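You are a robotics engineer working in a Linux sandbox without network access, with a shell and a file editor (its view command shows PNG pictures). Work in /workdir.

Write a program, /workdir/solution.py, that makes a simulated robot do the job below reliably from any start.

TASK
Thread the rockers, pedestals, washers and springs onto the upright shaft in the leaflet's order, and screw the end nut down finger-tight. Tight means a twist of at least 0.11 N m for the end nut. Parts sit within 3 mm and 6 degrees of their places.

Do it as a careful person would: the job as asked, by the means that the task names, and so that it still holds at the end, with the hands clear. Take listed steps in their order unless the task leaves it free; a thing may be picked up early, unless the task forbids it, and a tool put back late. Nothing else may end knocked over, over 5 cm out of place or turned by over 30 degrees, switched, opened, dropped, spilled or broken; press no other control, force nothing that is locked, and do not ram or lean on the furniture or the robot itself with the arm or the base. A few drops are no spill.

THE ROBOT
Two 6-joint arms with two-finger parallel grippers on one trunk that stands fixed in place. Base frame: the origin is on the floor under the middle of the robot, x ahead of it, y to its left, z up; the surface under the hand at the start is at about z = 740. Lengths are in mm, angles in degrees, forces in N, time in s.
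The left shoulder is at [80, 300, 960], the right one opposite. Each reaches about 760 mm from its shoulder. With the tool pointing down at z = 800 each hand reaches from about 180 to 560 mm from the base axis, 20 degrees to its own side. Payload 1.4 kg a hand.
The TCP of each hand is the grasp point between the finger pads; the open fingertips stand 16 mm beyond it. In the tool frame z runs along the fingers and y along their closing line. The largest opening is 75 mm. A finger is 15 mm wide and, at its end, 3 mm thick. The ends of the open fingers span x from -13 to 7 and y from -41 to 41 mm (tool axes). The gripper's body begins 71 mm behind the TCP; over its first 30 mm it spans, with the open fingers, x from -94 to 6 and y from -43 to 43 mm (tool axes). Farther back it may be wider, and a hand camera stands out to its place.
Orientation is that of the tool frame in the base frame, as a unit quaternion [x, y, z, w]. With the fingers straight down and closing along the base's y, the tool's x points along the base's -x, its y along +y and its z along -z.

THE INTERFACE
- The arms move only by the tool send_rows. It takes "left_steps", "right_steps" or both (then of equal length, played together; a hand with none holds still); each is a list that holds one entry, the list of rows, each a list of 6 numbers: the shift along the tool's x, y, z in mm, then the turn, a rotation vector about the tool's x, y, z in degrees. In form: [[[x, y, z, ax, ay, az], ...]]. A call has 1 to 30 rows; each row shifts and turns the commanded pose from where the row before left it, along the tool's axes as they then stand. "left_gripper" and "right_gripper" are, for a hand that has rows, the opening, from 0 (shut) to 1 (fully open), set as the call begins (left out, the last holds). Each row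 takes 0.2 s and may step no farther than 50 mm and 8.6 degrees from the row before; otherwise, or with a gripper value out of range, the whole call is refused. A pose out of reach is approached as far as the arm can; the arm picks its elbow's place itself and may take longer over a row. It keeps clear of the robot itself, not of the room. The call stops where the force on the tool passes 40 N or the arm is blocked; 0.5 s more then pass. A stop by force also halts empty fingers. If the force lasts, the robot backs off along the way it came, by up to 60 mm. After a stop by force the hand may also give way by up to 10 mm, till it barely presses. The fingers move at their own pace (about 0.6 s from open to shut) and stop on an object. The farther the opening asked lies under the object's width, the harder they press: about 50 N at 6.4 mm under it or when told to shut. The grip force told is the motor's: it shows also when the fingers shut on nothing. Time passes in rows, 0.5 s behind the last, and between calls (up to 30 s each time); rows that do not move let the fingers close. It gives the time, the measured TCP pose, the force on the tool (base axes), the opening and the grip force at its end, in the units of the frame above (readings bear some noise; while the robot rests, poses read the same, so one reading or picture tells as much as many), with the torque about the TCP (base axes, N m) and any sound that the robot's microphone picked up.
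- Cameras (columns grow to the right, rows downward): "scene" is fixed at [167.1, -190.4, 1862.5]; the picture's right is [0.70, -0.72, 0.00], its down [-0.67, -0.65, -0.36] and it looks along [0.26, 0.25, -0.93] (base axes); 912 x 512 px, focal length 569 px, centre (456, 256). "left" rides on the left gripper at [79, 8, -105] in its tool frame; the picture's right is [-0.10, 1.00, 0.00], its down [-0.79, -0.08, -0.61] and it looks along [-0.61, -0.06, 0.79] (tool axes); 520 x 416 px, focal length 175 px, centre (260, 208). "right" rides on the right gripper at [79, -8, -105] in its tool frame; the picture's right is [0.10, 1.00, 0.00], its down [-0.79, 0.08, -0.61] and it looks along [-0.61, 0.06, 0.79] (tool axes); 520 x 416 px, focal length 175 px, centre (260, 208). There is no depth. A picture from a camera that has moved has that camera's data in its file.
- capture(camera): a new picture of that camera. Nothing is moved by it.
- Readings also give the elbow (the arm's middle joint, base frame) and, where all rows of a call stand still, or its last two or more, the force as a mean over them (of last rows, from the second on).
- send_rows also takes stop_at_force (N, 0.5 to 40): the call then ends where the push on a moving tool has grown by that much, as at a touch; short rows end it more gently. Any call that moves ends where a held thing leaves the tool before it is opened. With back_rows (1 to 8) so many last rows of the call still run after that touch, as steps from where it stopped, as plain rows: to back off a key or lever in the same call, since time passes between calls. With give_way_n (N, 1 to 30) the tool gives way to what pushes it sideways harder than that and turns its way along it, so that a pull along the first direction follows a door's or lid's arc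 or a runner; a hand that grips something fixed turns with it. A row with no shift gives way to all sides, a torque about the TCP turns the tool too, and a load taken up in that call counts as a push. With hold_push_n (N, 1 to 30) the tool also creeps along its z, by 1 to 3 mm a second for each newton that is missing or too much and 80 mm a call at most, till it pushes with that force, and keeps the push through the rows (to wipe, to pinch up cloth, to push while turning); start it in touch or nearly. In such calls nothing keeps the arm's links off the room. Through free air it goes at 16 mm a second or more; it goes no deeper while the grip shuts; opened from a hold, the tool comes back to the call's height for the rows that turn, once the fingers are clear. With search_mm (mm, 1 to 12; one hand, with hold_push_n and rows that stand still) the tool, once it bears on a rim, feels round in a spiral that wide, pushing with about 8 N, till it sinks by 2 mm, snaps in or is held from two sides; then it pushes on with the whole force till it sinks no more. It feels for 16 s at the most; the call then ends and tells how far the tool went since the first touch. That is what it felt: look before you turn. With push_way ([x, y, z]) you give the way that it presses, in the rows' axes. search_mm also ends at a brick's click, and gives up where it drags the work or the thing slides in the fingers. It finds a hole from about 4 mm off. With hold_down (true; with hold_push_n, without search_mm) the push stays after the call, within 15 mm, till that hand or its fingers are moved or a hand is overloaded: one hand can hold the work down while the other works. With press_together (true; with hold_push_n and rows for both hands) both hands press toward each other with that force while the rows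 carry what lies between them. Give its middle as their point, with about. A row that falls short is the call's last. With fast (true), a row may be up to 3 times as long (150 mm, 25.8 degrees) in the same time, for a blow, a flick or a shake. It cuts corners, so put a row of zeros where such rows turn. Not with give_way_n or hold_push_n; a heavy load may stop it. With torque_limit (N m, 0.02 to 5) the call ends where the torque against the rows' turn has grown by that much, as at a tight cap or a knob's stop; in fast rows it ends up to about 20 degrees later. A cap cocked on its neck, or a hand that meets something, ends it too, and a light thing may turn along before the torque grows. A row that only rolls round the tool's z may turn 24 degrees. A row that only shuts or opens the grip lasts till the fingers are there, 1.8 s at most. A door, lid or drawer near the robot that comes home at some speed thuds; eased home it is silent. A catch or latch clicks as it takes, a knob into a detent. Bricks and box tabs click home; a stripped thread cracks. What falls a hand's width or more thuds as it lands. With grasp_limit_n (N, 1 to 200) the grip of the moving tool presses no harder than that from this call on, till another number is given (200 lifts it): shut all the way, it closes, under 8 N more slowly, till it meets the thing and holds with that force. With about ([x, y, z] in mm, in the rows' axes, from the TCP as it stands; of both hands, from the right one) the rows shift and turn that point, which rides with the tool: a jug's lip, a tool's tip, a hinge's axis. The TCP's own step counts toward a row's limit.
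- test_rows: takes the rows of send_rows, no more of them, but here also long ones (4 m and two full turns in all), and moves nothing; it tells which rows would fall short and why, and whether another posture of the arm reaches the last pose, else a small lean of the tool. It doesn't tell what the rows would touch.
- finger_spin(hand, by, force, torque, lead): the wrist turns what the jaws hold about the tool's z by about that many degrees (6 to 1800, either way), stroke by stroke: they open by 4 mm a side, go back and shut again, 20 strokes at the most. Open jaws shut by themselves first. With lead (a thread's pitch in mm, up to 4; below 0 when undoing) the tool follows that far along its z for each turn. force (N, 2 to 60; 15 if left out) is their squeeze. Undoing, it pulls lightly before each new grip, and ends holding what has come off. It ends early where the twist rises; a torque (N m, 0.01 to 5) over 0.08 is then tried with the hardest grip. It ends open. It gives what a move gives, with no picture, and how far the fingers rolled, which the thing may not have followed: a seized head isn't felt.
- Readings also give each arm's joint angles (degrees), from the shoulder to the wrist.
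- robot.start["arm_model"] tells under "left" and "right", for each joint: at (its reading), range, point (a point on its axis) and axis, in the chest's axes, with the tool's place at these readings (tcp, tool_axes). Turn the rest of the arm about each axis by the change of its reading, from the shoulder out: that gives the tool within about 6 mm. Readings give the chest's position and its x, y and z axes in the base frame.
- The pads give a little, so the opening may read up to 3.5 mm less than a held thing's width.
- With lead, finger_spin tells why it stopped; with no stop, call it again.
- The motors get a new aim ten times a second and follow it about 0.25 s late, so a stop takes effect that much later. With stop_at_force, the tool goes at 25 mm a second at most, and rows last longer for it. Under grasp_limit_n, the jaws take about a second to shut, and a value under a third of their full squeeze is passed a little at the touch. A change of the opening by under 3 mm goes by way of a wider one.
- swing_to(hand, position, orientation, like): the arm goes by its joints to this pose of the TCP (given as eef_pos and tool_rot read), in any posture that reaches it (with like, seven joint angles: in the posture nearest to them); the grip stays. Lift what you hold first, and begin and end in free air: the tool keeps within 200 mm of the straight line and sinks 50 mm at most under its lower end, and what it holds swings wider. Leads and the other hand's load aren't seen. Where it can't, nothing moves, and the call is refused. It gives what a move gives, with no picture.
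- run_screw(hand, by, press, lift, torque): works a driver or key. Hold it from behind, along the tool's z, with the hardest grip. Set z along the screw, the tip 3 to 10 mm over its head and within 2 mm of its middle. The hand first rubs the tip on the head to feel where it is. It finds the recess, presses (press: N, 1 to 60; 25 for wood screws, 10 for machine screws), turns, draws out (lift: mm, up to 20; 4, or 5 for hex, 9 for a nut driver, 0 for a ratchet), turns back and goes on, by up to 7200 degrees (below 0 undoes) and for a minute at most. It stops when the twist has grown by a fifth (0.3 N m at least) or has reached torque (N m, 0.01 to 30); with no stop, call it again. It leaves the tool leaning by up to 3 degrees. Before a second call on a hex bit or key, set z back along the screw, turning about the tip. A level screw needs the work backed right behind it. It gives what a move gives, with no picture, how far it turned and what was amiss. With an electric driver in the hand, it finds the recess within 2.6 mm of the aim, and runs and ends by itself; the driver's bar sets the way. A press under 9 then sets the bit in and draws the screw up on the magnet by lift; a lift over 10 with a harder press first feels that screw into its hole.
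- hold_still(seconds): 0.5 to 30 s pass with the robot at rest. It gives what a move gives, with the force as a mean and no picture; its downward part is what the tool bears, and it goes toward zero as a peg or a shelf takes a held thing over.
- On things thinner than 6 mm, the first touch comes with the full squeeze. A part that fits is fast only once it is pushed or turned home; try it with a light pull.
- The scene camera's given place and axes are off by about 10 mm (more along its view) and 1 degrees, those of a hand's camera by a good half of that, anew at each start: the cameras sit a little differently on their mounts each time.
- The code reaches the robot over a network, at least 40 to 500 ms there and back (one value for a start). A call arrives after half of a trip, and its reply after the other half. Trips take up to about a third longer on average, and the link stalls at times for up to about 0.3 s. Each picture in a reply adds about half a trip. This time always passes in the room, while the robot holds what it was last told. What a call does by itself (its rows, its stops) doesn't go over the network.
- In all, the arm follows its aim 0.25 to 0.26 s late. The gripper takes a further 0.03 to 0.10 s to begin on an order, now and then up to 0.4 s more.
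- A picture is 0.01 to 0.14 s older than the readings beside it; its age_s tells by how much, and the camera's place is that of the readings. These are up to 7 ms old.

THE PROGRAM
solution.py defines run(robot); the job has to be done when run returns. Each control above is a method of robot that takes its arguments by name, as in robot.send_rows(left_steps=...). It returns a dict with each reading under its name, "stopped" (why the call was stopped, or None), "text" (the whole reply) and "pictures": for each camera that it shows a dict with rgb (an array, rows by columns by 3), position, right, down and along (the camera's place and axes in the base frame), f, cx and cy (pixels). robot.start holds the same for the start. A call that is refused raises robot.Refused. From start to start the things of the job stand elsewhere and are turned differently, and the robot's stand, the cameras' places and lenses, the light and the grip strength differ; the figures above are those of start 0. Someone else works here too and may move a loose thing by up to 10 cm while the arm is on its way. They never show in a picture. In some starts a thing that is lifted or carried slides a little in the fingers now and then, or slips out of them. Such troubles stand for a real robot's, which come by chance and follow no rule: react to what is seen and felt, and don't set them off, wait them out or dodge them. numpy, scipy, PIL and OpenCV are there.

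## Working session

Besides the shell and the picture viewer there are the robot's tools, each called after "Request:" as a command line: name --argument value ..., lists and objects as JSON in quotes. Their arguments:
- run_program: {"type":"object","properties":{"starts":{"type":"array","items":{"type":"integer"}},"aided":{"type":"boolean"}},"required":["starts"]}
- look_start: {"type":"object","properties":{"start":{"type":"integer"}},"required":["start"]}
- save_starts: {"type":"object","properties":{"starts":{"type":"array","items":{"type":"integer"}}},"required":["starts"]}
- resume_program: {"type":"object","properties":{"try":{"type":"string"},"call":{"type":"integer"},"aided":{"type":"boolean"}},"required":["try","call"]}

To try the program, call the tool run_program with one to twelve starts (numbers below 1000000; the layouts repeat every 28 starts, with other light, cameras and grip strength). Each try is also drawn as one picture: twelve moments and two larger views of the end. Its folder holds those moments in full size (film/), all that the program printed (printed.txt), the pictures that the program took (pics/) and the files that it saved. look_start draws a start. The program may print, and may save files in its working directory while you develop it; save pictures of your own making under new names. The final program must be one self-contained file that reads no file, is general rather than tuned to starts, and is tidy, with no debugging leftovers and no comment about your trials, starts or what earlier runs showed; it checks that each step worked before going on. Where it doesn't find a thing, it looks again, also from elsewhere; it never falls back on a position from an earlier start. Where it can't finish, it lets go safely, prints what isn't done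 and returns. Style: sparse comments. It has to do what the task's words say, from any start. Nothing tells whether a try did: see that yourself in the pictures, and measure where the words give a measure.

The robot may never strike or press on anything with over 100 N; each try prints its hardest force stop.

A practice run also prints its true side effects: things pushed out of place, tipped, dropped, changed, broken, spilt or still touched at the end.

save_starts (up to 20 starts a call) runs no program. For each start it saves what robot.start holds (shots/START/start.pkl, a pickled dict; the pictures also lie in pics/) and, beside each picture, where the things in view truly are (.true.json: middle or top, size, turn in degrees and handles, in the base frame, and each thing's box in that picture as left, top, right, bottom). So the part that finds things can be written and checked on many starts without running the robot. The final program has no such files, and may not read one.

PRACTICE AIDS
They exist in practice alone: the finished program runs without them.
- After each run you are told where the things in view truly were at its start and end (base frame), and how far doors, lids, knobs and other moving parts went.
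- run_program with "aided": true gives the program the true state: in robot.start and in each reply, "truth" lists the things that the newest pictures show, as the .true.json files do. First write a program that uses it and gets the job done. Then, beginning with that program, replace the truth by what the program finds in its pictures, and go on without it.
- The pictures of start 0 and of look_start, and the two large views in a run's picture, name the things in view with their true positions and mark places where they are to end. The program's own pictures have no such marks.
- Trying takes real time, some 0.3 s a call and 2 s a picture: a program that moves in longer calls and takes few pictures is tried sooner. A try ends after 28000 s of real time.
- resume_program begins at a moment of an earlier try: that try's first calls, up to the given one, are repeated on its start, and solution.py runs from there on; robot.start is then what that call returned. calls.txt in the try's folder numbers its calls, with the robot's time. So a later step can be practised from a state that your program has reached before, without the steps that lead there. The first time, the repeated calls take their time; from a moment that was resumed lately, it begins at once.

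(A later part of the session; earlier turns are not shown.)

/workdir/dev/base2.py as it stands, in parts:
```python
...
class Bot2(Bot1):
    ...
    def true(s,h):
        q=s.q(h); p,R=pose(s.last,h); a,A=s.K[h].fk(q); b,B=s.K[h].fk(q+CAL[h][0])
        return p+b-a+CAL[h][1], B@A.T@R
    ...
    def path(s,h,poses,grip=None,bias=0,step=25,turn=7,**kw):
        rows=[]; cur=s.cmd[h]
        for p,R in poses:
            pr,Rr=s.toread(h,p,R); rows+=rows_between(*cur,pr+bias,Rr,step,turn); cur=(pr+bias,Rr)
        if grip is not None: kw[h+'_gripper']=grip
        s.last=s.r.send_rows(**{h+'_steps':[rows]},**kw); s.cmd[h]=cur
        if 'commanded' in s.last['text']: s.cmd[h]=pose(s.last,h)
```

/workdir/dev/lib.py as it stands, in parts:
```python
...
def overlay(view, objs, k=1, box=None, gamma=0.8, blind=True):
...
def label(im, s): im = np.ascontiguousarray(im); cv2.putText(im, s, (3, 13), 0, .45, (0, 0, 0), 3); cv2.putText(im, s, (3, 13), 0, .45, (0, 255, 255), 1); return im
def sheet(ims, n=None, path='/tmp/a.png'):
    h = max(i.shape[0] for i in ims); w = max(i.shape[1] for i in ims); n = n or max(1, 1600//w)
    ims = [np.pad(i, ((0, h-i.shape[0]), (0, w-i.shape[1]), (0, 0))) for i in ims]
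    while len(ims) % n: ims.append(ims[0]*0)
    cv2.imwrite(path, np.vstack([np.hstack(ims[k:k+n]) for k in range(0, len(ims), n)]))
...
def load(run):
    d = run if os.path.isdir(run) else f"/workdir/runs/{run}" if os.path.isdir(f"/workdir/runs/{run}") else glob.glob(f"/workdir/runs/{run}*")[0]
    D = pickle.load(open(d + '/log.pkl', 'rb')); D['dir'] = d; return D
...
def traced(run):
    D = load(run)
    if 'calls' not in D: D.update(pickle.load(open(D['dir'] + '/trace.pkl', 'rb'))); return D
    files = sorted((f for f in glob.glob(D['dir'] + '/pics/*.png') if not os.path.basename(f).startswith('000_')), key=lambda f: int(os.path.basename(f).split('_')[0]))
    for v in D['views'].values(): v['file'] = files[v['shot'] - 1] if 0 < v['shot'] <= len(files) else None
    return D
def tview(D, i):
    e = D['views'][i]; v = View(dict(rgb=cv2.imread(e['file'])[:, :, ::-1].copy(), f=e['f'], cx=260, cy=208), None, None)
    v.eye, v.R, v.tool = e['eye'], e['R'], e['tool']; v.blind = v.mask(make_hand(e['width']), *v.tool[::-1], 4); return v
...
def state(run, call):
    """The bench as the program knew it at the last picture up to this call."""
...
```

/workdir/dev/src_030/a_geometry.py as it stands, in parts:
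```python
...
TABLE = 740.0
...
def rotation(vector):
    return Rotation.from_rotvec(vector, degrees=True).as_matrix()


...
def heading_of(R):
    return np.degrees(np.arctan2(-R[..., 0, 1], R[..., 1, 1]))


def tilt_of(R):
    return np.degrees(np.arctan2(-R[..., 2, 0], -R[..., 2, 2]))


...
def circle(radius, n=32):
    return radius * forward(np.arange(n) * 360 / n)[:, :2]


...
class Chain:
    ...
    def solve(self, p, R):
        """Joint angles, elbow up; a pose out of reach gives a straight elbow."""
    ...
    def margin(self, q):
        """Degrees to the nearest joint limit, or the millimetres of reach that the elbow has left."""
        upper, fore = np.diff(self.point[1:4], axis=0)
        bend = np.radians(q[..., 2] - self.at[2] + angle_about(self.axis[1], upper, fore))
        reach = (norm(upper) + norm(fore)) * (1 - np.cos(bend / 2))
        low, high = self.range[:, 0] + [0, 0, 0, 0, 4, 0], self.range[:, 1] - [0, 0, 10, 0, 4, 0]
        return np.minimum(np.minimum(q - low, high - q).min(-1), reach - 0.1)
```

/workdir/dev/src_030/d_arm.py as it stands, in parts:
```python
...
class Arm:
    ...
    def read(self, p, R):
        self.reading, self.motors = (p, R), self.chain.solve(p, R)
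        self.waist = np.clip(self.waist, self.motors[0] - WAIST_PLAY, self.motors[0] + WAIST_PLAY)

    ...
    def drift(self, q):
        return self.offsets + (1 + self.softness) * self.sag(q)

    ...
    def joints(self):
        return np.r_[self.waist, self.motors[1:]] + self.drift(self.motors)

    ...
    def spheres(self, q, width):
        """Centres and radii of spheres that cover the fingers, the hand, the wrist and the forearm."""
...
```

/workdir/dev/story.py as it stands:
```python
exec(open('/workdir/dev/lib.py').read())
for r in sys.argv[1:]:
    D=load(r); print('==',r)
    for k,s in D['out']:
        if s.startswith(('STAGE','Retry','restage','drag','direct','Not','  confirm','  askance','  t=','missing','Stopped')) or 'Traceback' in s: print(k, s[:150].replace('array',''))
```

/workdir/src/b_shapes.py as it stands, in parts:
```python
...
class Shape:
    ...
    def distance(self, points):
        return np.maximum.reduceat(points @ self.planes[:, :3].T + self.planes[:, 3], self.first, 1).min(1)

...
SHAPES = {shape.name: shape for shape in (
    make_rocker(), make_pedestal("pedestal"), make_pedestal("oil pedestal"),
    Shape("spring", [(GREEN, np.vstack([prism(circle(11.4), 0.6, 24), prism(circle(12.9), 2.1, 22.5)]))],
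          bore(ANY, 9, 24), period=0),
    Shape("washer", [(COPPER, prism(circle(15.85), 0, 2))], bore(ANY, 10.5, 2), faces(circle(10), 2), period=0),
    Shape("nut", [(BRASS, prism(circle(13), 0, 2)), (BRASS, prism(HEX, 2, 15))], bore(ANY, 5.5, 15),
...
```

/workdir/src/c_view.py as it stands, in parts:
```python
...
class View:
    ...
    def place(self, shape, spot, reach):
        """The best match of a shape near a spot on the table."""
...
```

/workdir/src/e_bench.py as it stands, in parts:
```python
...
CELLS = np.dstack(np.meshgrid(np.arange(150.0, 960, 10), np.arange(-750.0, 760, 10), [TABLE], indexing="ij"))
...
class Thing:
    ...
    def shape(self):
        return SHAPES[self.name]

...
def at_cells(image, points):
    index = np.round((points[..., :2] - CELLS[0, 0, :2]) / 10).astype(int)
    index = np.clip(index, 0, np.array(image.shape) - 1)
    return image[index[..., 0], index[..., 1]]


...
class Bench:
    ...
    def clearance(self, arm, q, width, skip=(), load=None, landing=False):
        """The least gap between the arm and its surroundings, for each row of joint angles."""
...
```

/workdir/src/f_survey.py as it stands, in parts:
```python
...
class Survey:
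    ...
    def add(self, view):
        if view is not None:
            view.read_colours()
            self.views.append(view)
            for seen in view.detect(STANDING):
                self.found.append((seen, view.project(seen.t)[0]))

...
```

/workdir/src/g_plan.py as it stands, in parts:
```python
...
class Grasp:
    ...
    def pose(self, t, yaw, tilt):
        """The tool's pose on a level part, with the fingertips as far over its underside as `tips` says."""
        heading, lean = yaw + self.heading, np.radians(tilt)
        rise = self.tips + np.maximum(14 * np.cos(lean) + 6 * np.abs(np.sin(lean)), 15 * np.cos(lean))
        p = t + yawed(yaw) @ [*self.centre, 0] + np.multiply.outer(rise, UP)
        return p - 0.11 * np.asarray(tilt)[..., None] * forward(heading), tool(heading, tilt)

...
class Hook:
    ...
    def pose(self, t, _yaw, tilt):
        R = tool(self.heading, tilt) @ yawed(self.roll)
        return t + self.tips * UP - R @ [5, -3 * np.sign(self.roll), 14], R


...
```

```bash
cd /workdir && export OMP_NUM_THREADS=1 && python3 dev/story.py 035_start9 | cut -c1-170 | head -150
```

```text
== 035_start9
83 missing ['inlet rocker']
83 direct inlet rocker [431.7 241.9 740. ] left 20 52.0 -3 2.5
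123 restage plain pedestal [ 647.4 -206.7  740. ] right 0 30.0 -6 2.5
140 direct plain pedestal [ 399.5 -359.5  740. ] right 90 50.0 -1 2.5
167 direct exhaust rocker [548.3 315.3 740. ] left 0 52.0 -2 2.5
202 direct washer [ 495.4 -250.3  756. ] right -75 52.0 -8 2.5
235 direct spring [410.2  54.1 740. ] left -105 52.0 -1 2.5
268 direct washer [ 495.7 -146.4  756. ] right 0 56.0 -8 2.5
297 restage inlet rocker [515.6 206.9 740. ] left 0 0.0 -2 2.5
311 direct inlet rocker [520.  200.1 740. ] left 0 52.0 -2 2.5
347 restage oil pedestal [ 396.4 -148.9  740. ] right 90 0.0 -0 2.5
362 direct oil pedestal [ 400.3 -159.7  740. ] right 90 52.0 -1 2.5
394 direct exhaust rocker [358.1 128.1 740. ] left 0 52.0 -2 2.5
426 direct washer [ 495.5 -198.3  756. ] right 0 52.0 -8 2.5
456 direct spring [ 554.3 -145.5  740. ] right 0 52.0 -1 2.5
486 direct washer [ 497.4 -302.1  756. ] right 0 52.0 -8 2.5
513 Retrying, as the washer doesn't go onto the shaft
535 Retrying, as the washer doesn't go onto the shaft
557 Retrying, as the washer doesn't go onto the shaft
567 direct washer [ 495.5 -354.7  756. ] right 0 52.0 -8 2.5
604   askance upturned rocker -0.03 -0.27 [491.7 -97.3 750.9] [ 28.8 -17.5  94.2]
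604   confirm upturned rocker s0.27 [491.7 -97.3 750.9]
609   askance rocker -0.01 0.01 [578.1  76.3 749.6] [ -0.  -40.3  91.5]
609   confirm pad-down rocker s0.19 [578.5  74.5 740.4]
615   confirm upturned rocker s0.43 [720.2  44.1 740.5]
648 Retrying, as no inlet rocker is to be seen
663   confirm pad-down rocker s0.28 [264.8 269.7 740.2]
696 Retrying, as no inlet rocker is to be seen
706   askance upturned rocker -0.08 -0.28 [ 492.7 -100.6  749.3] [ 29.5 -17.9  93.9]
706   confirm upturned rocker s0.29 [ 492.7 -100.6  749.3]
711   askance upturned rocker 0.17 0.10 [569.7  66.9 749. ] [25.7 20.9 94.4]
711   confirm pad-down rocker s0.20 [575.1  71.  740.1]
717   confirm pad-down rocker s0.29 [263.7 273.5 740.1]
750 Retrying, as no inlet rocker is to be seen
796 Retrying, as no inlet rocker is to be seen
842 Retrying, as no inlet rocker is to be seen
869   confirm pad-up rocker s0.09 [714.3  38.3 740.1]
870   t=2667.3 [] stopped in row 3 (left hand): the force on the tool passed its limit at 40 N (the readings are from after the stop); the commanded pose 
870 Retrying, as the left arm stopped: stopped in row 3 (left hand): the force on the tool passed its limit at 40 N (the readings are fro
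898   confirm upturned rocker s0.05 [645.5 216.9 740.1]
911   confirm pad-down rocker s0.49 [ 810.1 -449.3  740.1]
919 Retrying, as no inlet rocker is to be seen
930   askance upturned rocker 1.03 1.36 [567.5   7.5 748.5] [-32.6  18.1  92.8]
930   confirm pad-down rocker s0.35 [564.7  10.4 740. ]
959   confirm pad-up rocker s0.50 [ 819.5 -449.8  740.1]
967 Retrying, as no inlet rocker is to be seen
1013 Retrying, as no inlet rocker is to be seen
1021   confirm rocker s0.17 [ 600.6 -291.1  739.8]
1055   confirm pad-down rocker s0.52 [ 810.1 -448.2  740.3]
1063 Retrying, as no inlet rocker is to be seen
1101   confirm pad-down rocker s0.53 [ 811.4 -450.2  740. ]
1109 Retrying, as no inlet rocker is to be seen
1124   confirm upturned rocker s0.43 [717.   44.6 740.7]
1149   confirm pad-down rocker s0.53 [ 810.4 -448.3  740.2]
1157 Retrying, as no inlet rocker is to be seen
1203 Retrying, as no inlet rocker is to be seen
1218   confirm upturned rocker s0.48 [719.1  44.2 740.3]
1243   confirm pad-down rocker s0.51 [ 813.7 -448.2  740.1]
1251 Retrying, as no inlet rocker is to be seen
1270   confirm pad-down rocker s0.67 [729.1  -6.2 739.9]
1270 drag inlet rocker [729.1  -6.2 740. ] right 50 62.0 21 -3.5
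1286   confirm pad-down rocker s0.66 [740.2  -0.2 739.7]
1286 Stopped: the inlet rocker is not in its place. Not done: inlet rocker, plain pedestal, exhaust rocker, washer, nut.
```

```bash
cd /workdir && export OMP_NUM_THREADS=1 && python3 - <<'EOF'
exec(open('/workdir/dev/lib.py').read())
D=traced('035_start9')
S=set()
for i,(n,k,r) in enumerate(D['log']):
    for t in r.get('truth') or []:
        if t['name']=='inlet rocker' and t['centre'][2]<780:
            key=(tuple(np.round(t['centre'])),int(t['yaw']),int(t['tilt']))
            if key not in S: S.add(key); print(i+1,key)
ims=[label(overlay(tview(D,i),[],blind=False),str(i)) for i in (604,609,615,869,930,1270) if i in D['views']]
sheet(ims,3)
for i in range(866,874): print(i,D['calls'].get(i,{}).get('where'),D['calls'].get(i,{}).get('pose',[0])[0], D['log'][i-1][2].get('left_contact_force'))
EOF
```

```text
1 ((np.float64(512.0), np.float64(212.0), np.float64(749.0)), 94, 0)
1 ((np.float64(431.0), np.float64(237.0), np.float64(749.0)), -101, 0)
1 ((np.float64(108.0), np.float64(-183.0), np.float64(55.0)), -158, 0)
89 ((np.float64(431.0), np.float64(237.0), np.float64(749.0)), -100, 0)
303 ((np.float64(513.0), np.float64(212.0), np.float64(749.0)), 94, 0)
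307 ((np.float64(522.0), np.float64(207.0), np.float64(762.0)), 45, 1)
308 ((np.float64(520.0), np.float64(207.0), np.float64(749.0)), 45, 0)
309 ((np.float64(520.0), np.float64(207.0), np.float64(749.0)), 45, 1)
317 ((np.float64(521.0), np.float64(207.0), np.float64(749.0)), 45, 0)
866 None 0 None
867 fit>fetch>seek>confirm>look_at>travel>park>sweep [ 337.2 -399.9  934.5] [1.1, 0.7, 0.5]
868 fit>fetch>seek>confirm>look_at>travel>sweep [654.6  85.6 869. ] [-9.7, 3.7, -1.3]
869 None 0 None
870 fit>fetch>seek>look_at>travel>sweep [625.6  95.5 822.4] [-4.9, 2.1, -5.7]
871 fit>fetch>seek>look_at>travel>sweep>anchor>rest [636.3  92.2 838. ] [8.7, -2.0, -0.2]
872 fit>fetch>seek>look_at>travel>sweep>anchor [636.4  92.1 842.5] [-3.1, 0.4, -0.5]
873 fit>fetch>seek>look_at>travel>sweep [518.1 145.9 915.2] [5.7, -0.3, 2.8]
```

View /tmp/a.png

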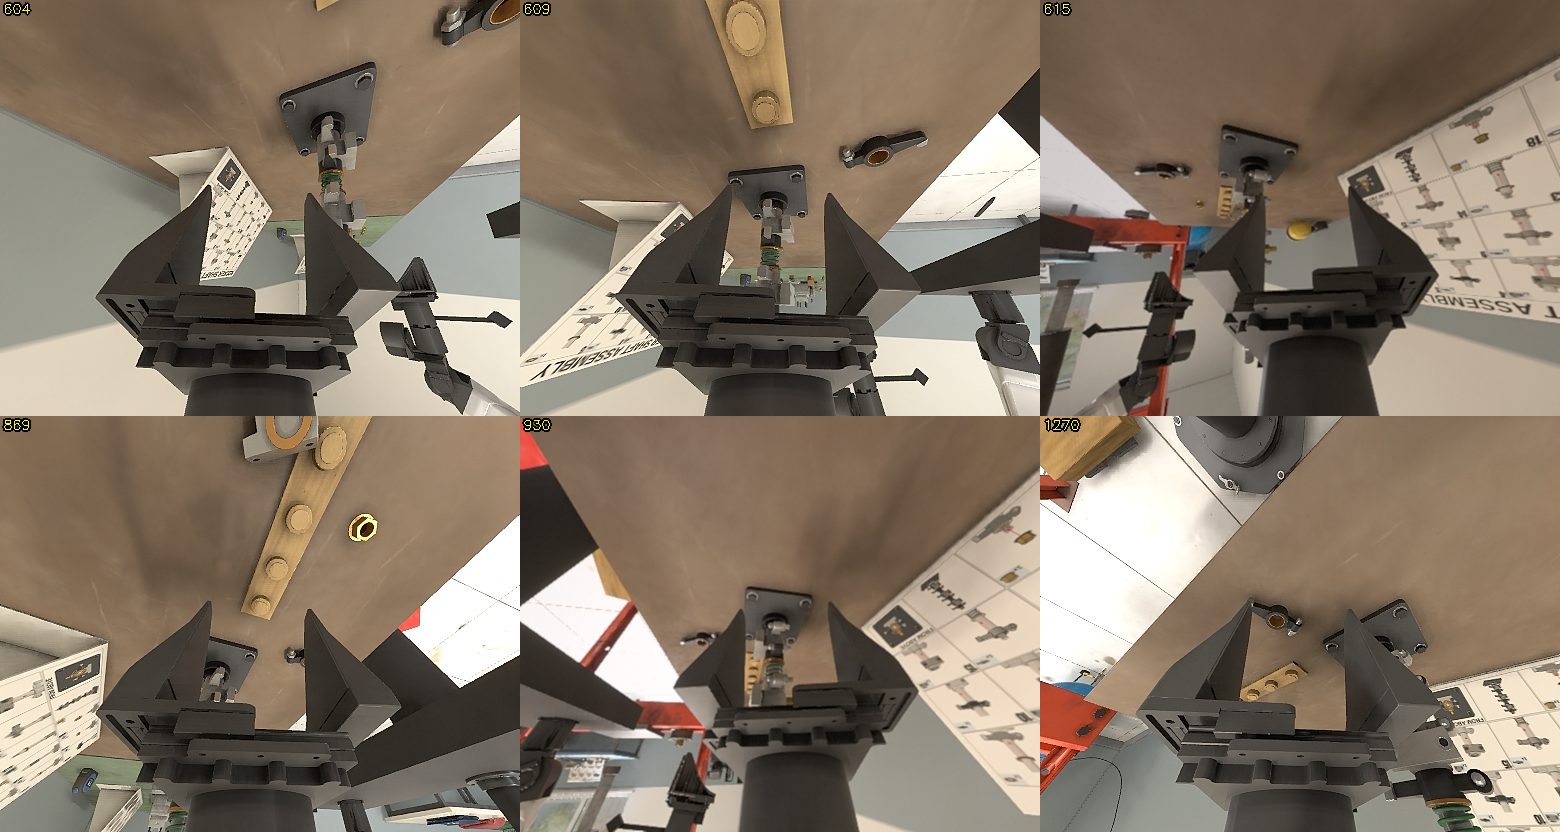

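```bash
cd /workdir && export OMP_NUM_THREADS=1 && python3 - <<'EOF'
exec(open('/workdir/dev/lib.py').read())
D,b=state('035_start9',869)
arm=b.arms[0]
print('joints',arm.joints,'pose',arm.pose[0],heading_of(arm.pose[1]),tilt_of(arm.pose[1]))
n,k,r=D['log'][869]; print(n,{a:(np.round(v,1) if 'steps' in a else v) for a,v in k.items()}); print(r['text'][:1500])
p,R=arm.reading; qs=[]
for row in k['left_steps'][0]:
    p=p+R@row[:3]; R=R@rotation(row[3:]); q=arm.chain.solve(p,R); q=q+arm.drift(q); qs.append(q)
    c,rad=arm.spheres(q[None],75); c=c[0]
    g={}
    for th in b.things+b.stack:
        d=th.shape.distance((c-th.t)@th.R)-rad; g[th.name+str(int(th.t[2]))]=(d.min(),d.argmin())
    w=np.maximum(at_cells(b.to_wall,c)+0.3*(c[:,2]-TABLE),c[:,2]-1070)-rad
    kk=min(g,key=lambda x:g[x][0])
    print(arm.place(q)[0],'h%.0f t%.0f'%(heading_of(R),tilt_of(R)),q,'clear %.0f'%b.clearance(arm,q[None],75)[0],kk,np.round(g[kk]),'wall %.0f'%w.min(),w.argmin(), c[w.argmin()])
x=CELLS[:,0,0]
for j in range(45,110,4): print(CELLS[0,j,1], x[(b.to_wall[:,j]>0)].max())
for i in range(484,567):
    for kk,s in D['out']:
        if kk==i: print(i,s[:100])
EOF
```

```text
joints [ 17.9  69.2  25.5  51.5  74.8 -21.9] pose [654.6  85.6 869. ] -44.43320521903135 36.71457665373522
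send_rows {'left_steps': array([[[ 4.8,  2.9,  0.3, -0.5,  1.1, -1.8],
        [ 5.1, -1.6, -3.3, -0.1,  1.1, -1.4],
        [ 5.8, -1.7, -3.6, -0.1,  1.2, -1.6],
        [ 6.6, -1.8, -4. , -0.2,  1.2, -1.7],
        [ 7.7, -2. , -4.4, -0.2,  1.4, -1.8],
        [ 8.8, -2.1, -4.8, -0.3,  1.5, -1.9],
        [10.1, -2.1, -5.2, -0.3,  1.6, -2.1],
        [11.7, -2.1, -5.6, -0.4,  1.7, -2.2],
        [13.5, -2. , -5.9, -0.5,  1.8, -2.4],
        [15.5, -1.8, -6.2, -0.6,  2. , -2.6],
        [17.9, -1.4, -6.4, -0.7,  2.1, -2.8],
        [20.7, -0.8, -6.5, -0.9,  2.3, -3. ],
        [23.7,  0.1, -6.4, -1. ,  2.4, -3.2],
        [27.1,  1.4, -5.9, -1.2,  2.6, -3.4],
        [29.3,  3. , -4.9, -1.4,  2.6, -3.4],
        [30.4,  4.7, -3.4, -1.5,  2.5, -3.4],
        [31.3,  6.5, -1.8, -1.6,  2.5, -3.3],
        [23.5,  6.1, -0.1, -1.3,  1.8, -2.4],
        [ 8.3,  2.5,  0.3, -0.5,  0.6, -0.8]]]), 'left_gripper': 1.0}
clock: 2667.3
left_eef_pos: [625.1, 88.4, 831.9]
left_tool_rot: [0.37, 0.885, -0.12, 0.254]
left_contact_force: [-4.9, 2.1, -5.7]
left_wrist_torque: [-0.03, 0.07, -0.06]
left_gripper_width: 74.6
left_gripper_force: 0.0
left_joint angles: [17.8, 71.8, 0.0, 28.0, 51.3, 74.3, -23.4]
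left_elbow: [319.1, 215.4, 1046.0]
right_eef_pos: [339.4, -401.8, 935.1]
right_tool_rot: [0.18, 0.979, -0.008, 0.097]
right_contact_force: [-0.4, 0.4, -0.1]
right_wrist_torque: [-0.01, -0.01, 0.04]
right_gripper_width: 74.8
right_gripper_force: 0.1
right_joint angles: [-20.6, 5.6, 0.0, 108.0, 55.3, 89.0, 0.4]
right_elbow: [99.5, -317.7, 1224.4]
left joints allow a turn about the tool's z of: [90.0, -10.0]
chest position: [-0.1, 0.1, 960.1]
chest axes: [[1.0, 0.0, 0.0], [0.0, 1.0, 0.0], [0.0, 0.0, 1.0]]
stops so far: 1, the hardest at 40 N
stopped in row 3 (left hand): the force on the tool passed its limit at 40 N (the readings are from after the stop); the commanded pose is now the measured one
[653.9  88.8 866.2] h-45 t40 [ 17.8  71.8  20.5  54.8  75.5 -20.6] clear 40 oil pedestal880 [43. 18.] wall 58 1 [688.5 110.5 858.1]
[648.4  91.9 865.8] h-43 t39 [ 17.7  69.3  25.3  53.5  75.9 -19.5] clear 40 oil pedestal880 [45. 18.] wall 66 0 [677.3 118.8 852.5]
[642.2  95.4 865.4] h-42 t38 [ 17.6  67.1  29.3  52.7  76.4 -18.3] clear 40 oil pedestal880 [43. 19.] wall 67 1 [675.3 118.8 855.9]
[635.1  99.3 864.9] h-41 t37 [ 17.5  65.   33.1  52.2  76.9 -17. ] clear 40 rocker862 [40. 18.] wall 77 1 [667.4 123.5 854.8]
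[627.1 103.5 864.4] h-39 t35 [ 17.4  62.8  37.   51.7  77.5 -15.6] clear 40 rocker902 [34. 18.] wall 89 1 [658.4 128.7 853.5]
[617.9 108.2 863.9] h-37 t34 [ 17.3  60.6  40.9  51.4  78.1 -14. ] clear 40 rocker902 [27. 18.] wall 98 1 [648.2 134.3 852.3]
[607.5 113.3 863.3] h-36 t32 [ 17.2  58.3  45.1  51.   78.8 -12.4] clear 40 rocker902 [28. 18.] wall 110 1 [636.5 140.5 851. ]
[595.7 119.  862.6] h-33 t30 [ 17.1  55.8  49.5  50.7  79.5 -10.6] clear 40 rocker902 [31. 18.] wall 121 20 [646.  134.  970.8]
[582.2 125.2 861.8] h-31 t28 [17.  53.2 54.1 50.4 80.3 -8.6] clear 40 rocker902 [28. 19.] wall 132 20 [635.6 141.2 968.4]
[566.9 132.1 860.9] h-29 t26 [16.8 50.4 59.1 50.1 81.1 -6.5] clear 40 rocker902 [32. 19.] wall 154 20 [623.5 149.1 965.7]
[549.5 139.8 859.8] h-26 t24 [16.7 47.3 64.4 49.8 82.  -4.2] clear 40 rocker902 [37. 19.] wall 165 20 [609.3 158.  962.5]
[529.6 148.1 858.5] h-23 t21 [16.5 44.1 70.2 49.5 83.  -1.8] clear 40 rocker902 [42. 19.] wall 181 31 [ 585.7  151.3 1046. ]
[507.1 157.3 856.9] h-19 t18 [16.3 40.6 76.3 49.2 84.1  0.9] clear 40 rocker902 [48. 19.] wall 202 31 [ 570.2  157.5 1042.1]
[481.5 167.4 854.9] h-16 t15 [16.1 36.9 83.  48.9 85.2  3.8] clear 40 rocker902 [55. 19.] wall 220 31 [ 552.1  164.5 1037.4]
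[454.  177.9 852.5] h-12 t12 [15.9 33.  89.8 48.5 86.4  6.8] clear 40 rocker902 [65. 19.] wall 240 31 [ 532.1  171.9 1031.8]
[425.4 188.5 849.9] h-8 t10 [15.7 29.2 96.5 48.2 87.6  9.8] clear 40 rocker902 [77. 19.] wall 260 31 [ 510.7  179.6 1025.6]
[395.8 199.2 846.8] h-5 t7 [ 15.6  25.4 103.3  47.9  88.8  12.8] clear 40 rocker902 [90. 19.] wall 280 31 [ 488.   187.4 1018.7]
[373.3 207.1 844.3] h-2 t5 [ 15.4  22.6 108.3  47.7  89.7  15. ] clear 40 rocker862 [104.  19.] wall 299 31 [ 470.5  193.2 1013.1]
[365.2 209.9 843.4] h-2 t4 [ 15.4  21.6 110.1  47.6  90.   15.8] clear 40 rocker862 [106.  19.] wall 310 31 [ 464.2  195.3 1011.1]
-300.0 950.0
-260.0 950.0
-220.0 950.0
-180.0 950.0
-140.0 950.0
-100.0 950.0
-60.0 950.0
-20.0 950.0
20.0 950.0
60.0 950.0
100.0 950.0
140.0 720.0
180.0 730.0
220.0 730.0
260.0 740.0
300.0 740.0
340.0 750.0
485   spring s0.70 b0.79 [-0.2  0.4  0.5] [-0.1  0.1 -0.1] 159.8 was 159.8
486 direct washer [ 497.4 -302.1  756. ] right 0 52.0 -8 2.5
488   hover s0.50 [-1.4 -2.1 -1.4]
495   load [48.6 73.2]
495   seen s0.85 [ 0.  -0.5]
499   low 1027.6
501   feel 13.5 -8.0 z1018.4
503   feel 11.1 -5.1 z1013.2
504   low 1012.6
506   feel 13.8 -8.3 z1018.2
508   feel 11.1 -3.9 z1015.9
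509   low 1016.8
511   feel 12.7 -10.3 z1015.3
513   feel 10.7 -4.2 z1014.7
513 Retrying, as the washer doesn't go onto the shaft
517   load [75.  78.7]
517   seen s0.84 [ 0.  -0.6]
521   low 1027.7
523   feel 14.4 -10.8 z1013.1
525   feel 12.8 -4.9 z1013.7
526   low 1017.1
528   feel 13.8 -10.0 z1014.4
530   feel 11.9 -4.8 z1014.0
531   low 1016.8
533   feel 14.2 -10.4 z1015.4
535   feel 12.2 -5.0 z1013.6
535 Retrying, as the washer doesn't go onto the shaft
539   load [76.9 79.1]
539   seen s0.82 [-0.  -0.5]
543   low 1027.5
545   feel 14.0 -10.6 z1014.0
547   feel 12.4 -4.7 z1013.3
548   low 1012.8
550   feel 14.0 -8.3 z1018.5
552   feel 13.7 -3.8 z1016.8
553   low 1018.2
555   feel 14.3 -8.1 z1018.6
557   feel 13.0 -4.2 z1015.9
557 Retrying, as the washer doesn't go onto the shaft
560   load [76.9 77.3]
```

```bash
cd /workdir && export OMP_NUM_THREADS=1 && python3 - <<'EOF'
exec(open('/workdir/dev/lib.py').read())
ims=[]
runs=['035_start9','034_start2','033_start3','033_start12','031_start1004']+[os.path.basename(r) for r in sorted(glob.glob('runs/02[789]*'))]
for r in runs:
    D=load(r); w,e=D['maps']
    im=np.zeros(w.shape+(3,),np.uint8); im[e>0]=(90,140,90); im[w<=0]=(60,60,200)
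    im=cv2.resize(im[::-1,::-1],None,fx=2.5,fy=2.5,interpolation=cv2.INTER_NEAREST)
    def px(p): return (int((750-p[1])/4),int((950-p[0])/4))
    cv2.circle(im,px(D['fixture'][1]),5,(255,255,255),-1)
    for x in (600,700,800): cv2.line(im,px((x,750)),px((x,700)),(255,255,255))
    ims.append(label(im,r))
sheet(ims,4)
EOF
python3 - <<'EOF'
import json,glob
f=sorted(glob.glob('/workdir/shots/9/pics/*scene*.true.json'))
print(f)
for t in json.load(open(f[0])): print(t if 'leaf' in str(t) or 'card' in str(t) else t.get('name'))
EOF
```

```text
['/workdir/shots/9/pics/000_scene.true.json']Traceback (most recent call last):
  File "<stdin>", line 4, in <module>
AttributeError: 'str' object has no attribute 'get'
```

View /tmp/a.png

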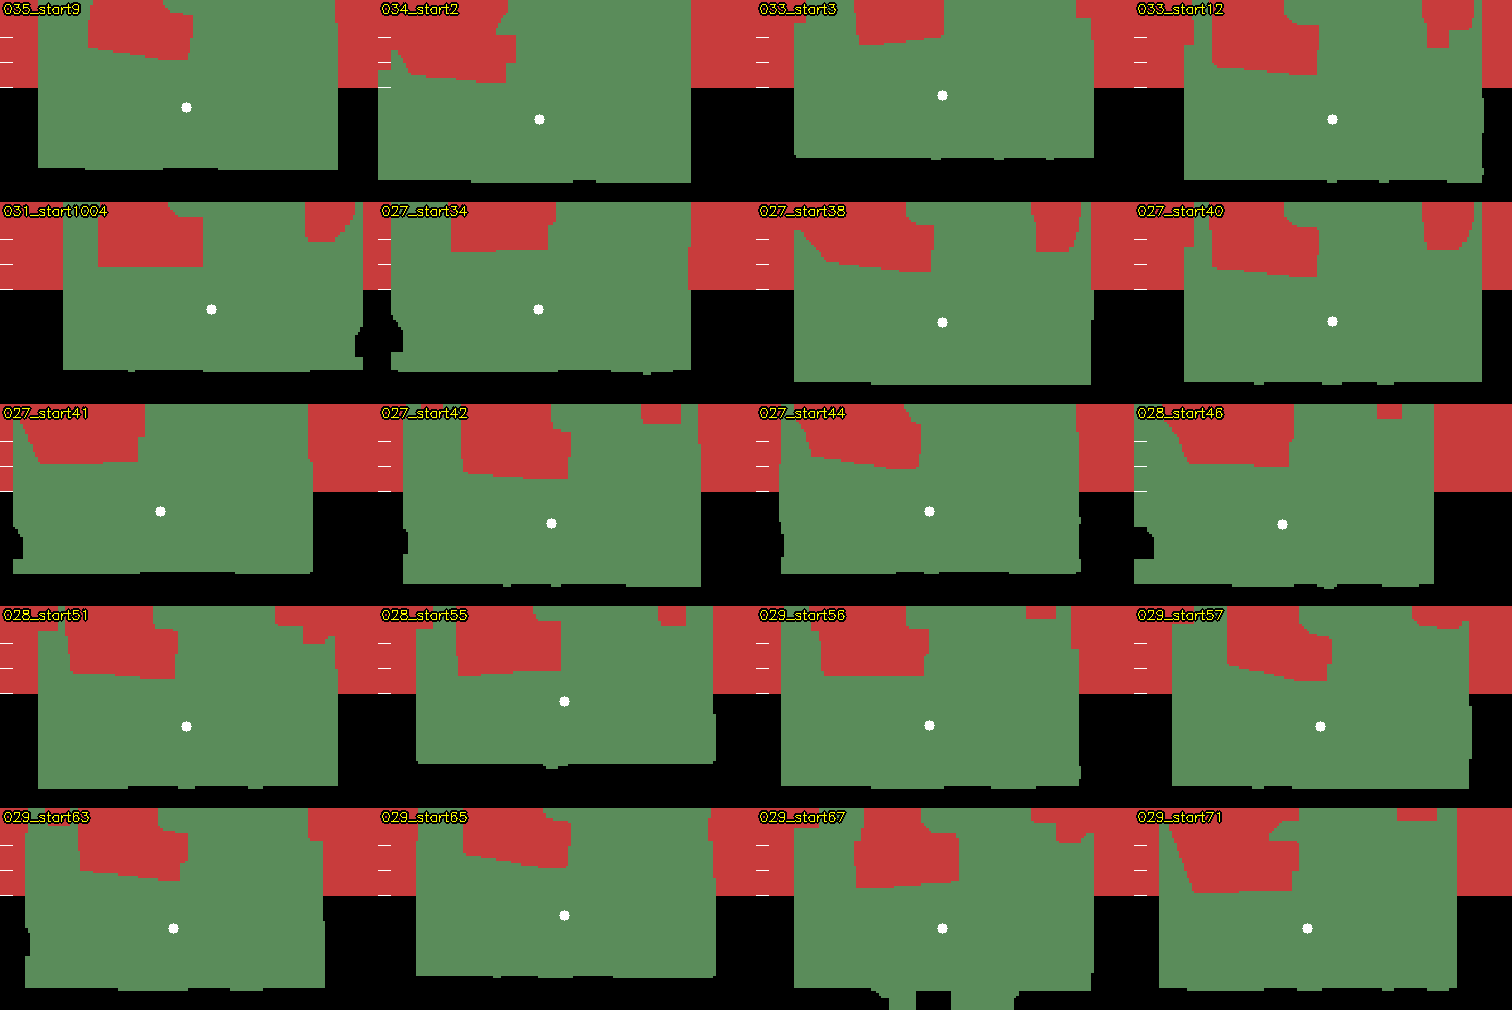

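```bash
cd /workdir && export OMP_NUM_THREADS=1 && python3 - <<'EOF'
exec(open('/workdir/dev/lib.py').read())
D=traced('035_start9')
ims=[]
for i in sorted(D['views']):
    if 486<=i<=570:
        V=D['views'][i]; v=tview(D,i)
        T=[(t['name'],np.round(t['centre']).tolist(),int(t['yaw']),int(t['tilt'])) for t in D['log'][i-1][2].get('truth') or [] if ('washer' in t['name'] and (t['centre'][2]<790 or t['centre'][2]>990)) or ('plain' in t['name'] and t['centre'][2]<790)]
        print(i,V['where'][-40:],T)
        tr=[t for t in D['tracks'] if t['call']==i and t['name']=='washer']
        ims.append(label(overlay(v,[(SHAPES['washer'],t['R'],t['t']) for t in tr[-1:]],2,(130,60,390,300),blind=False),str(i)))
sheet(ims,3)
for i in range(556,570): print(i,D['calls'].get(i,{}).get('where'),D['calls'].get(i,{}).get('pose',[0])[0],D['log'][i-1][2].get('right_gripper_width'))
EOF
```

```text
488 fit>fetch>handle>pick>hover>glance [('thrust washer', [495.0, -354.0, 757.0], -90, 0), ('thrust washer', [504.0, -300.0, 756.0], -94, 27), ('plain pedestal', [530.0, -303.0, 758.0], -144, 25)]
495 fit>thread>come_over>aim [('thrust washer', [527.0, 12.0, 1052.0], -33, 30), ('plain pedestal', [531.0, -303.0, 758.0], -144, 24)]
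517 fit>thread>come_over>aim [('thrust washer', [527.0, 11.0, 1044.0], -33, 30), ('plain pedestal', [531.0, -303.0, 758.0], -144, 24)]
539 fit>thread>come_over>aim [('thrust washer', [527.0, 11.0, 1045.0], -33, 30), ('plain pedestal', [531.0, -303.0, 758.0], -144, 24)]
560 __exit__>guard>recover>put_back>put_down [('thrust washer', [495.0, -354.0, 757.0], -90, 0), ('plain pedestal', [531.0, -303.0, 758.0], -144, 24)]
569 fit>fetch>handle>pick>hover>glance [('thrust washer', [495.0, -354.0, 757.0], -90, 0), ('thrust washer', [534.0, -301.0, 772.0], -103, 18), ('plain pedestal', [542.0, -306.0, 756.0], -149, 18)]
556 fit>thread>pass_shoulder>feel>touch>go [ 524.9   18.1 1017.8] 29.7
557 fit>thread>pass_shoulder>feel>touch>go [ 516.8   11.7 1017.3] 29.7
558 fit>__exit__>guard>recover>go [ 516.4   11.9 1054.3] 29.7
559 fit>__exit__>guard>recover>put_back>put_down>travel>sweep [ 493.8 -301.1  831. ] 29.7
560 None 0 None
561 fit>__exit__>guard>recover>put_back>put_down>lower>go [ 502.3 -303.5  784.4] 29.7
562 fit>__exit__>guard>recover>put_back>put_down>lower>go [ 510.8 -302.9  778.5] 29.7
563 fit>__exit__>guard>recover>put_back>put_down>settle>go [ 516.9 -303.4  777.4] 29.7
564 fit>__exit__>guard>recover>put_back>put_down>settle>go [ 517.  -303.4  777.3] 29.7
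565 fit>__exit__>guard>recover>put_back>put_down>let_go [ 519.7 -303.8  779.2] 29.7
566 fit>__exit__>guard>recover>put_back>put_down>let_go>grip [ 519.7 -304.1  779.3] 45.8
567 fit>__exit__>guard>recover>put_back>put_down>go [ 521.  -304.9  851.1] 45.8
568 fit>fetch>handle>pick>hover>travel>sweep [ 494.  -352.7  839.8] 45.8
569 None 0 None
```

View /tmp/a.png

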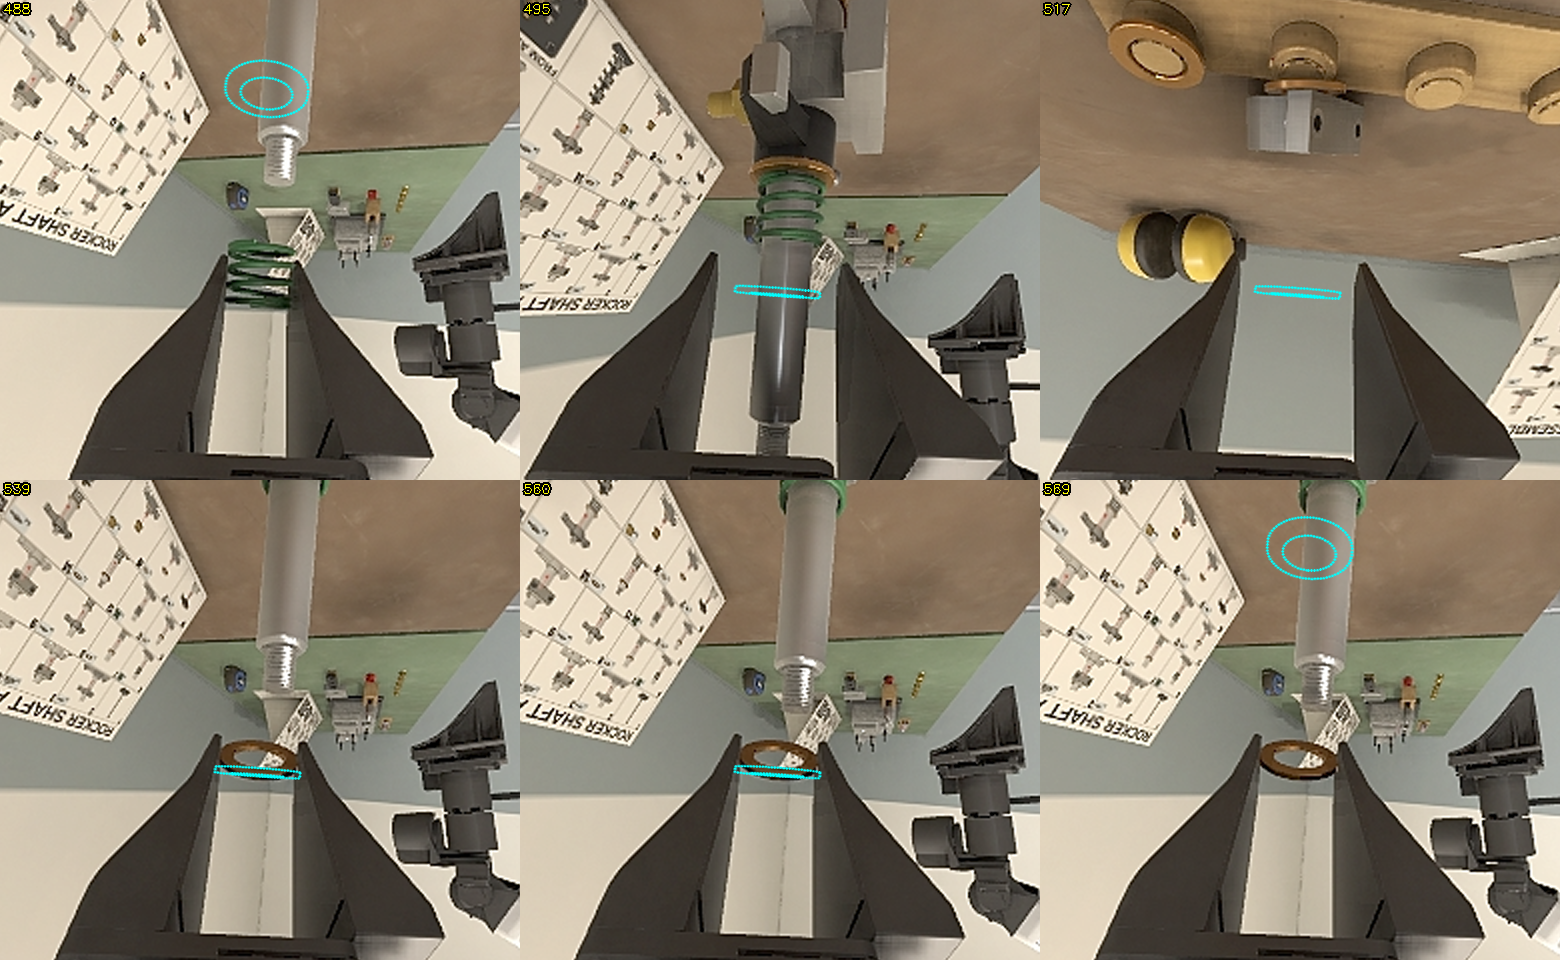

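```bash
cd /workdir && export OMP_NUM_THREADS=1 && python3 - <<'EOF'
exec(open('/workdir/dev/lib.py').read())
D,b=state('035_start9',869)
arm=b.arms[0]
print(arm.margin(arm.joints), arm.chain.margin(arm.motors))
for r in ['035_start9','034_start2','033_start3','033_start12','031_start1004']+[os.path.basename(r) for r in sorted(glob.glob('runs/029*'))]:
    D=load(r); E=sorted((round(c['q'][2]),c['where'].split('>')[-4:][0]) for i,c in D['calls'].items() if 'look_at' in c['where'] and i+1 in D['views'])
    E2=sorted((round(c['q'][2]),c['where'].split('>')[-3:][0]) for i,c in D['calls'].items() if 'look_at' not in c['where'])
    print(r,E[:5],E2[:3])
for e in (15,20,25,30,35,40):
    q=arm.joints.copy(); q[2]=e; print(e,arm.chain.margin(q))
EOF
```

```text
2.4550498000876693 2.4375953716475625
035_start9 [(26, 'confirm'), (45, 'seek'), (45, 'seek'), (45, 'seek'), (45, 'seek')] [(36, 'drag'), (37, 'handle'), (38, 'drag')]
034_start2 [(43, 'look_at'), (51, 'seek'), (52, 'look_at'), (64, 'confirm'), (65, 'confirm')] [(47, 'thread'), (47, 'thread'), (48, 'thread')]
033_start3 [(27, 'seek'), (35, 'confirm'), (45, 'seek'), (46, 'confirm'), (47, 'seek')] [(27, 'calibrate'), (34, 'hover'), (36, '_stage')]
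033_start12 [(29, 'seek'), (32, 'seek'), (33, 'confirm'), (39, 'confirm'), (51, 'look_at')] [(27, 'square'), (43, 'thread'), (45, 'handle')]
031_start1004 [(50, 'confirm'), (51, 'look_at'), (68, 'seek'), (71, 'look_at'), (80, 'look_at')] [(30, 'handle'), (36, 'pick'), (37, 'pick')]
029_start56 [(50, 'look_at'), (59, 'look_at'), (60, 'look_at'), (93, 'look_at'), (111, 'look_at')] [(39, 'handle'), (39, 'hover'), (40, 'pick')]
029_start57 [(53, 'look_at'), (61, 'look_at'), (100, 'look_at'), (105, 'look_at')] [(42, 'handle'), (44, 'hover'), (44, 'hover')]
029_start63 [(36, 'seek'), (50, 'look_at'), (54, 'confirm'), (58, 'look_at'), (66, 'look_at')] [(35, 'hover'), (38, 'handle'), (38, 'pick')]
029_start65 [(46, 'look_at'), (50, 'look_at'), (54, 'seek'), (55, 'confirm'), (92, 'look_at')] [(32, 'square'), (36, 'release'), (36, 'square')]
029_start67 [(58, 'look_at'), (62, 'look_at'), (103, 'look_at'), (105, 'look_at'), (125, 'seek')] [(47, 'thread'), (48, 'thread'), (48, 'thread')]
029_start71 [(53, 'look_at'), (69, 'confirm'), (70, 'look_at'), (81, 'seek'), (90, 'look_at')] [(18, 'lower'), (21, 'go'), (22, 'travel')]
15 -0.06972254492718472
20 0.665507108285911
25 2.3820258757329373
30 5.076566266379483
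35 8.743999069444278
40 13.37734311814346
```

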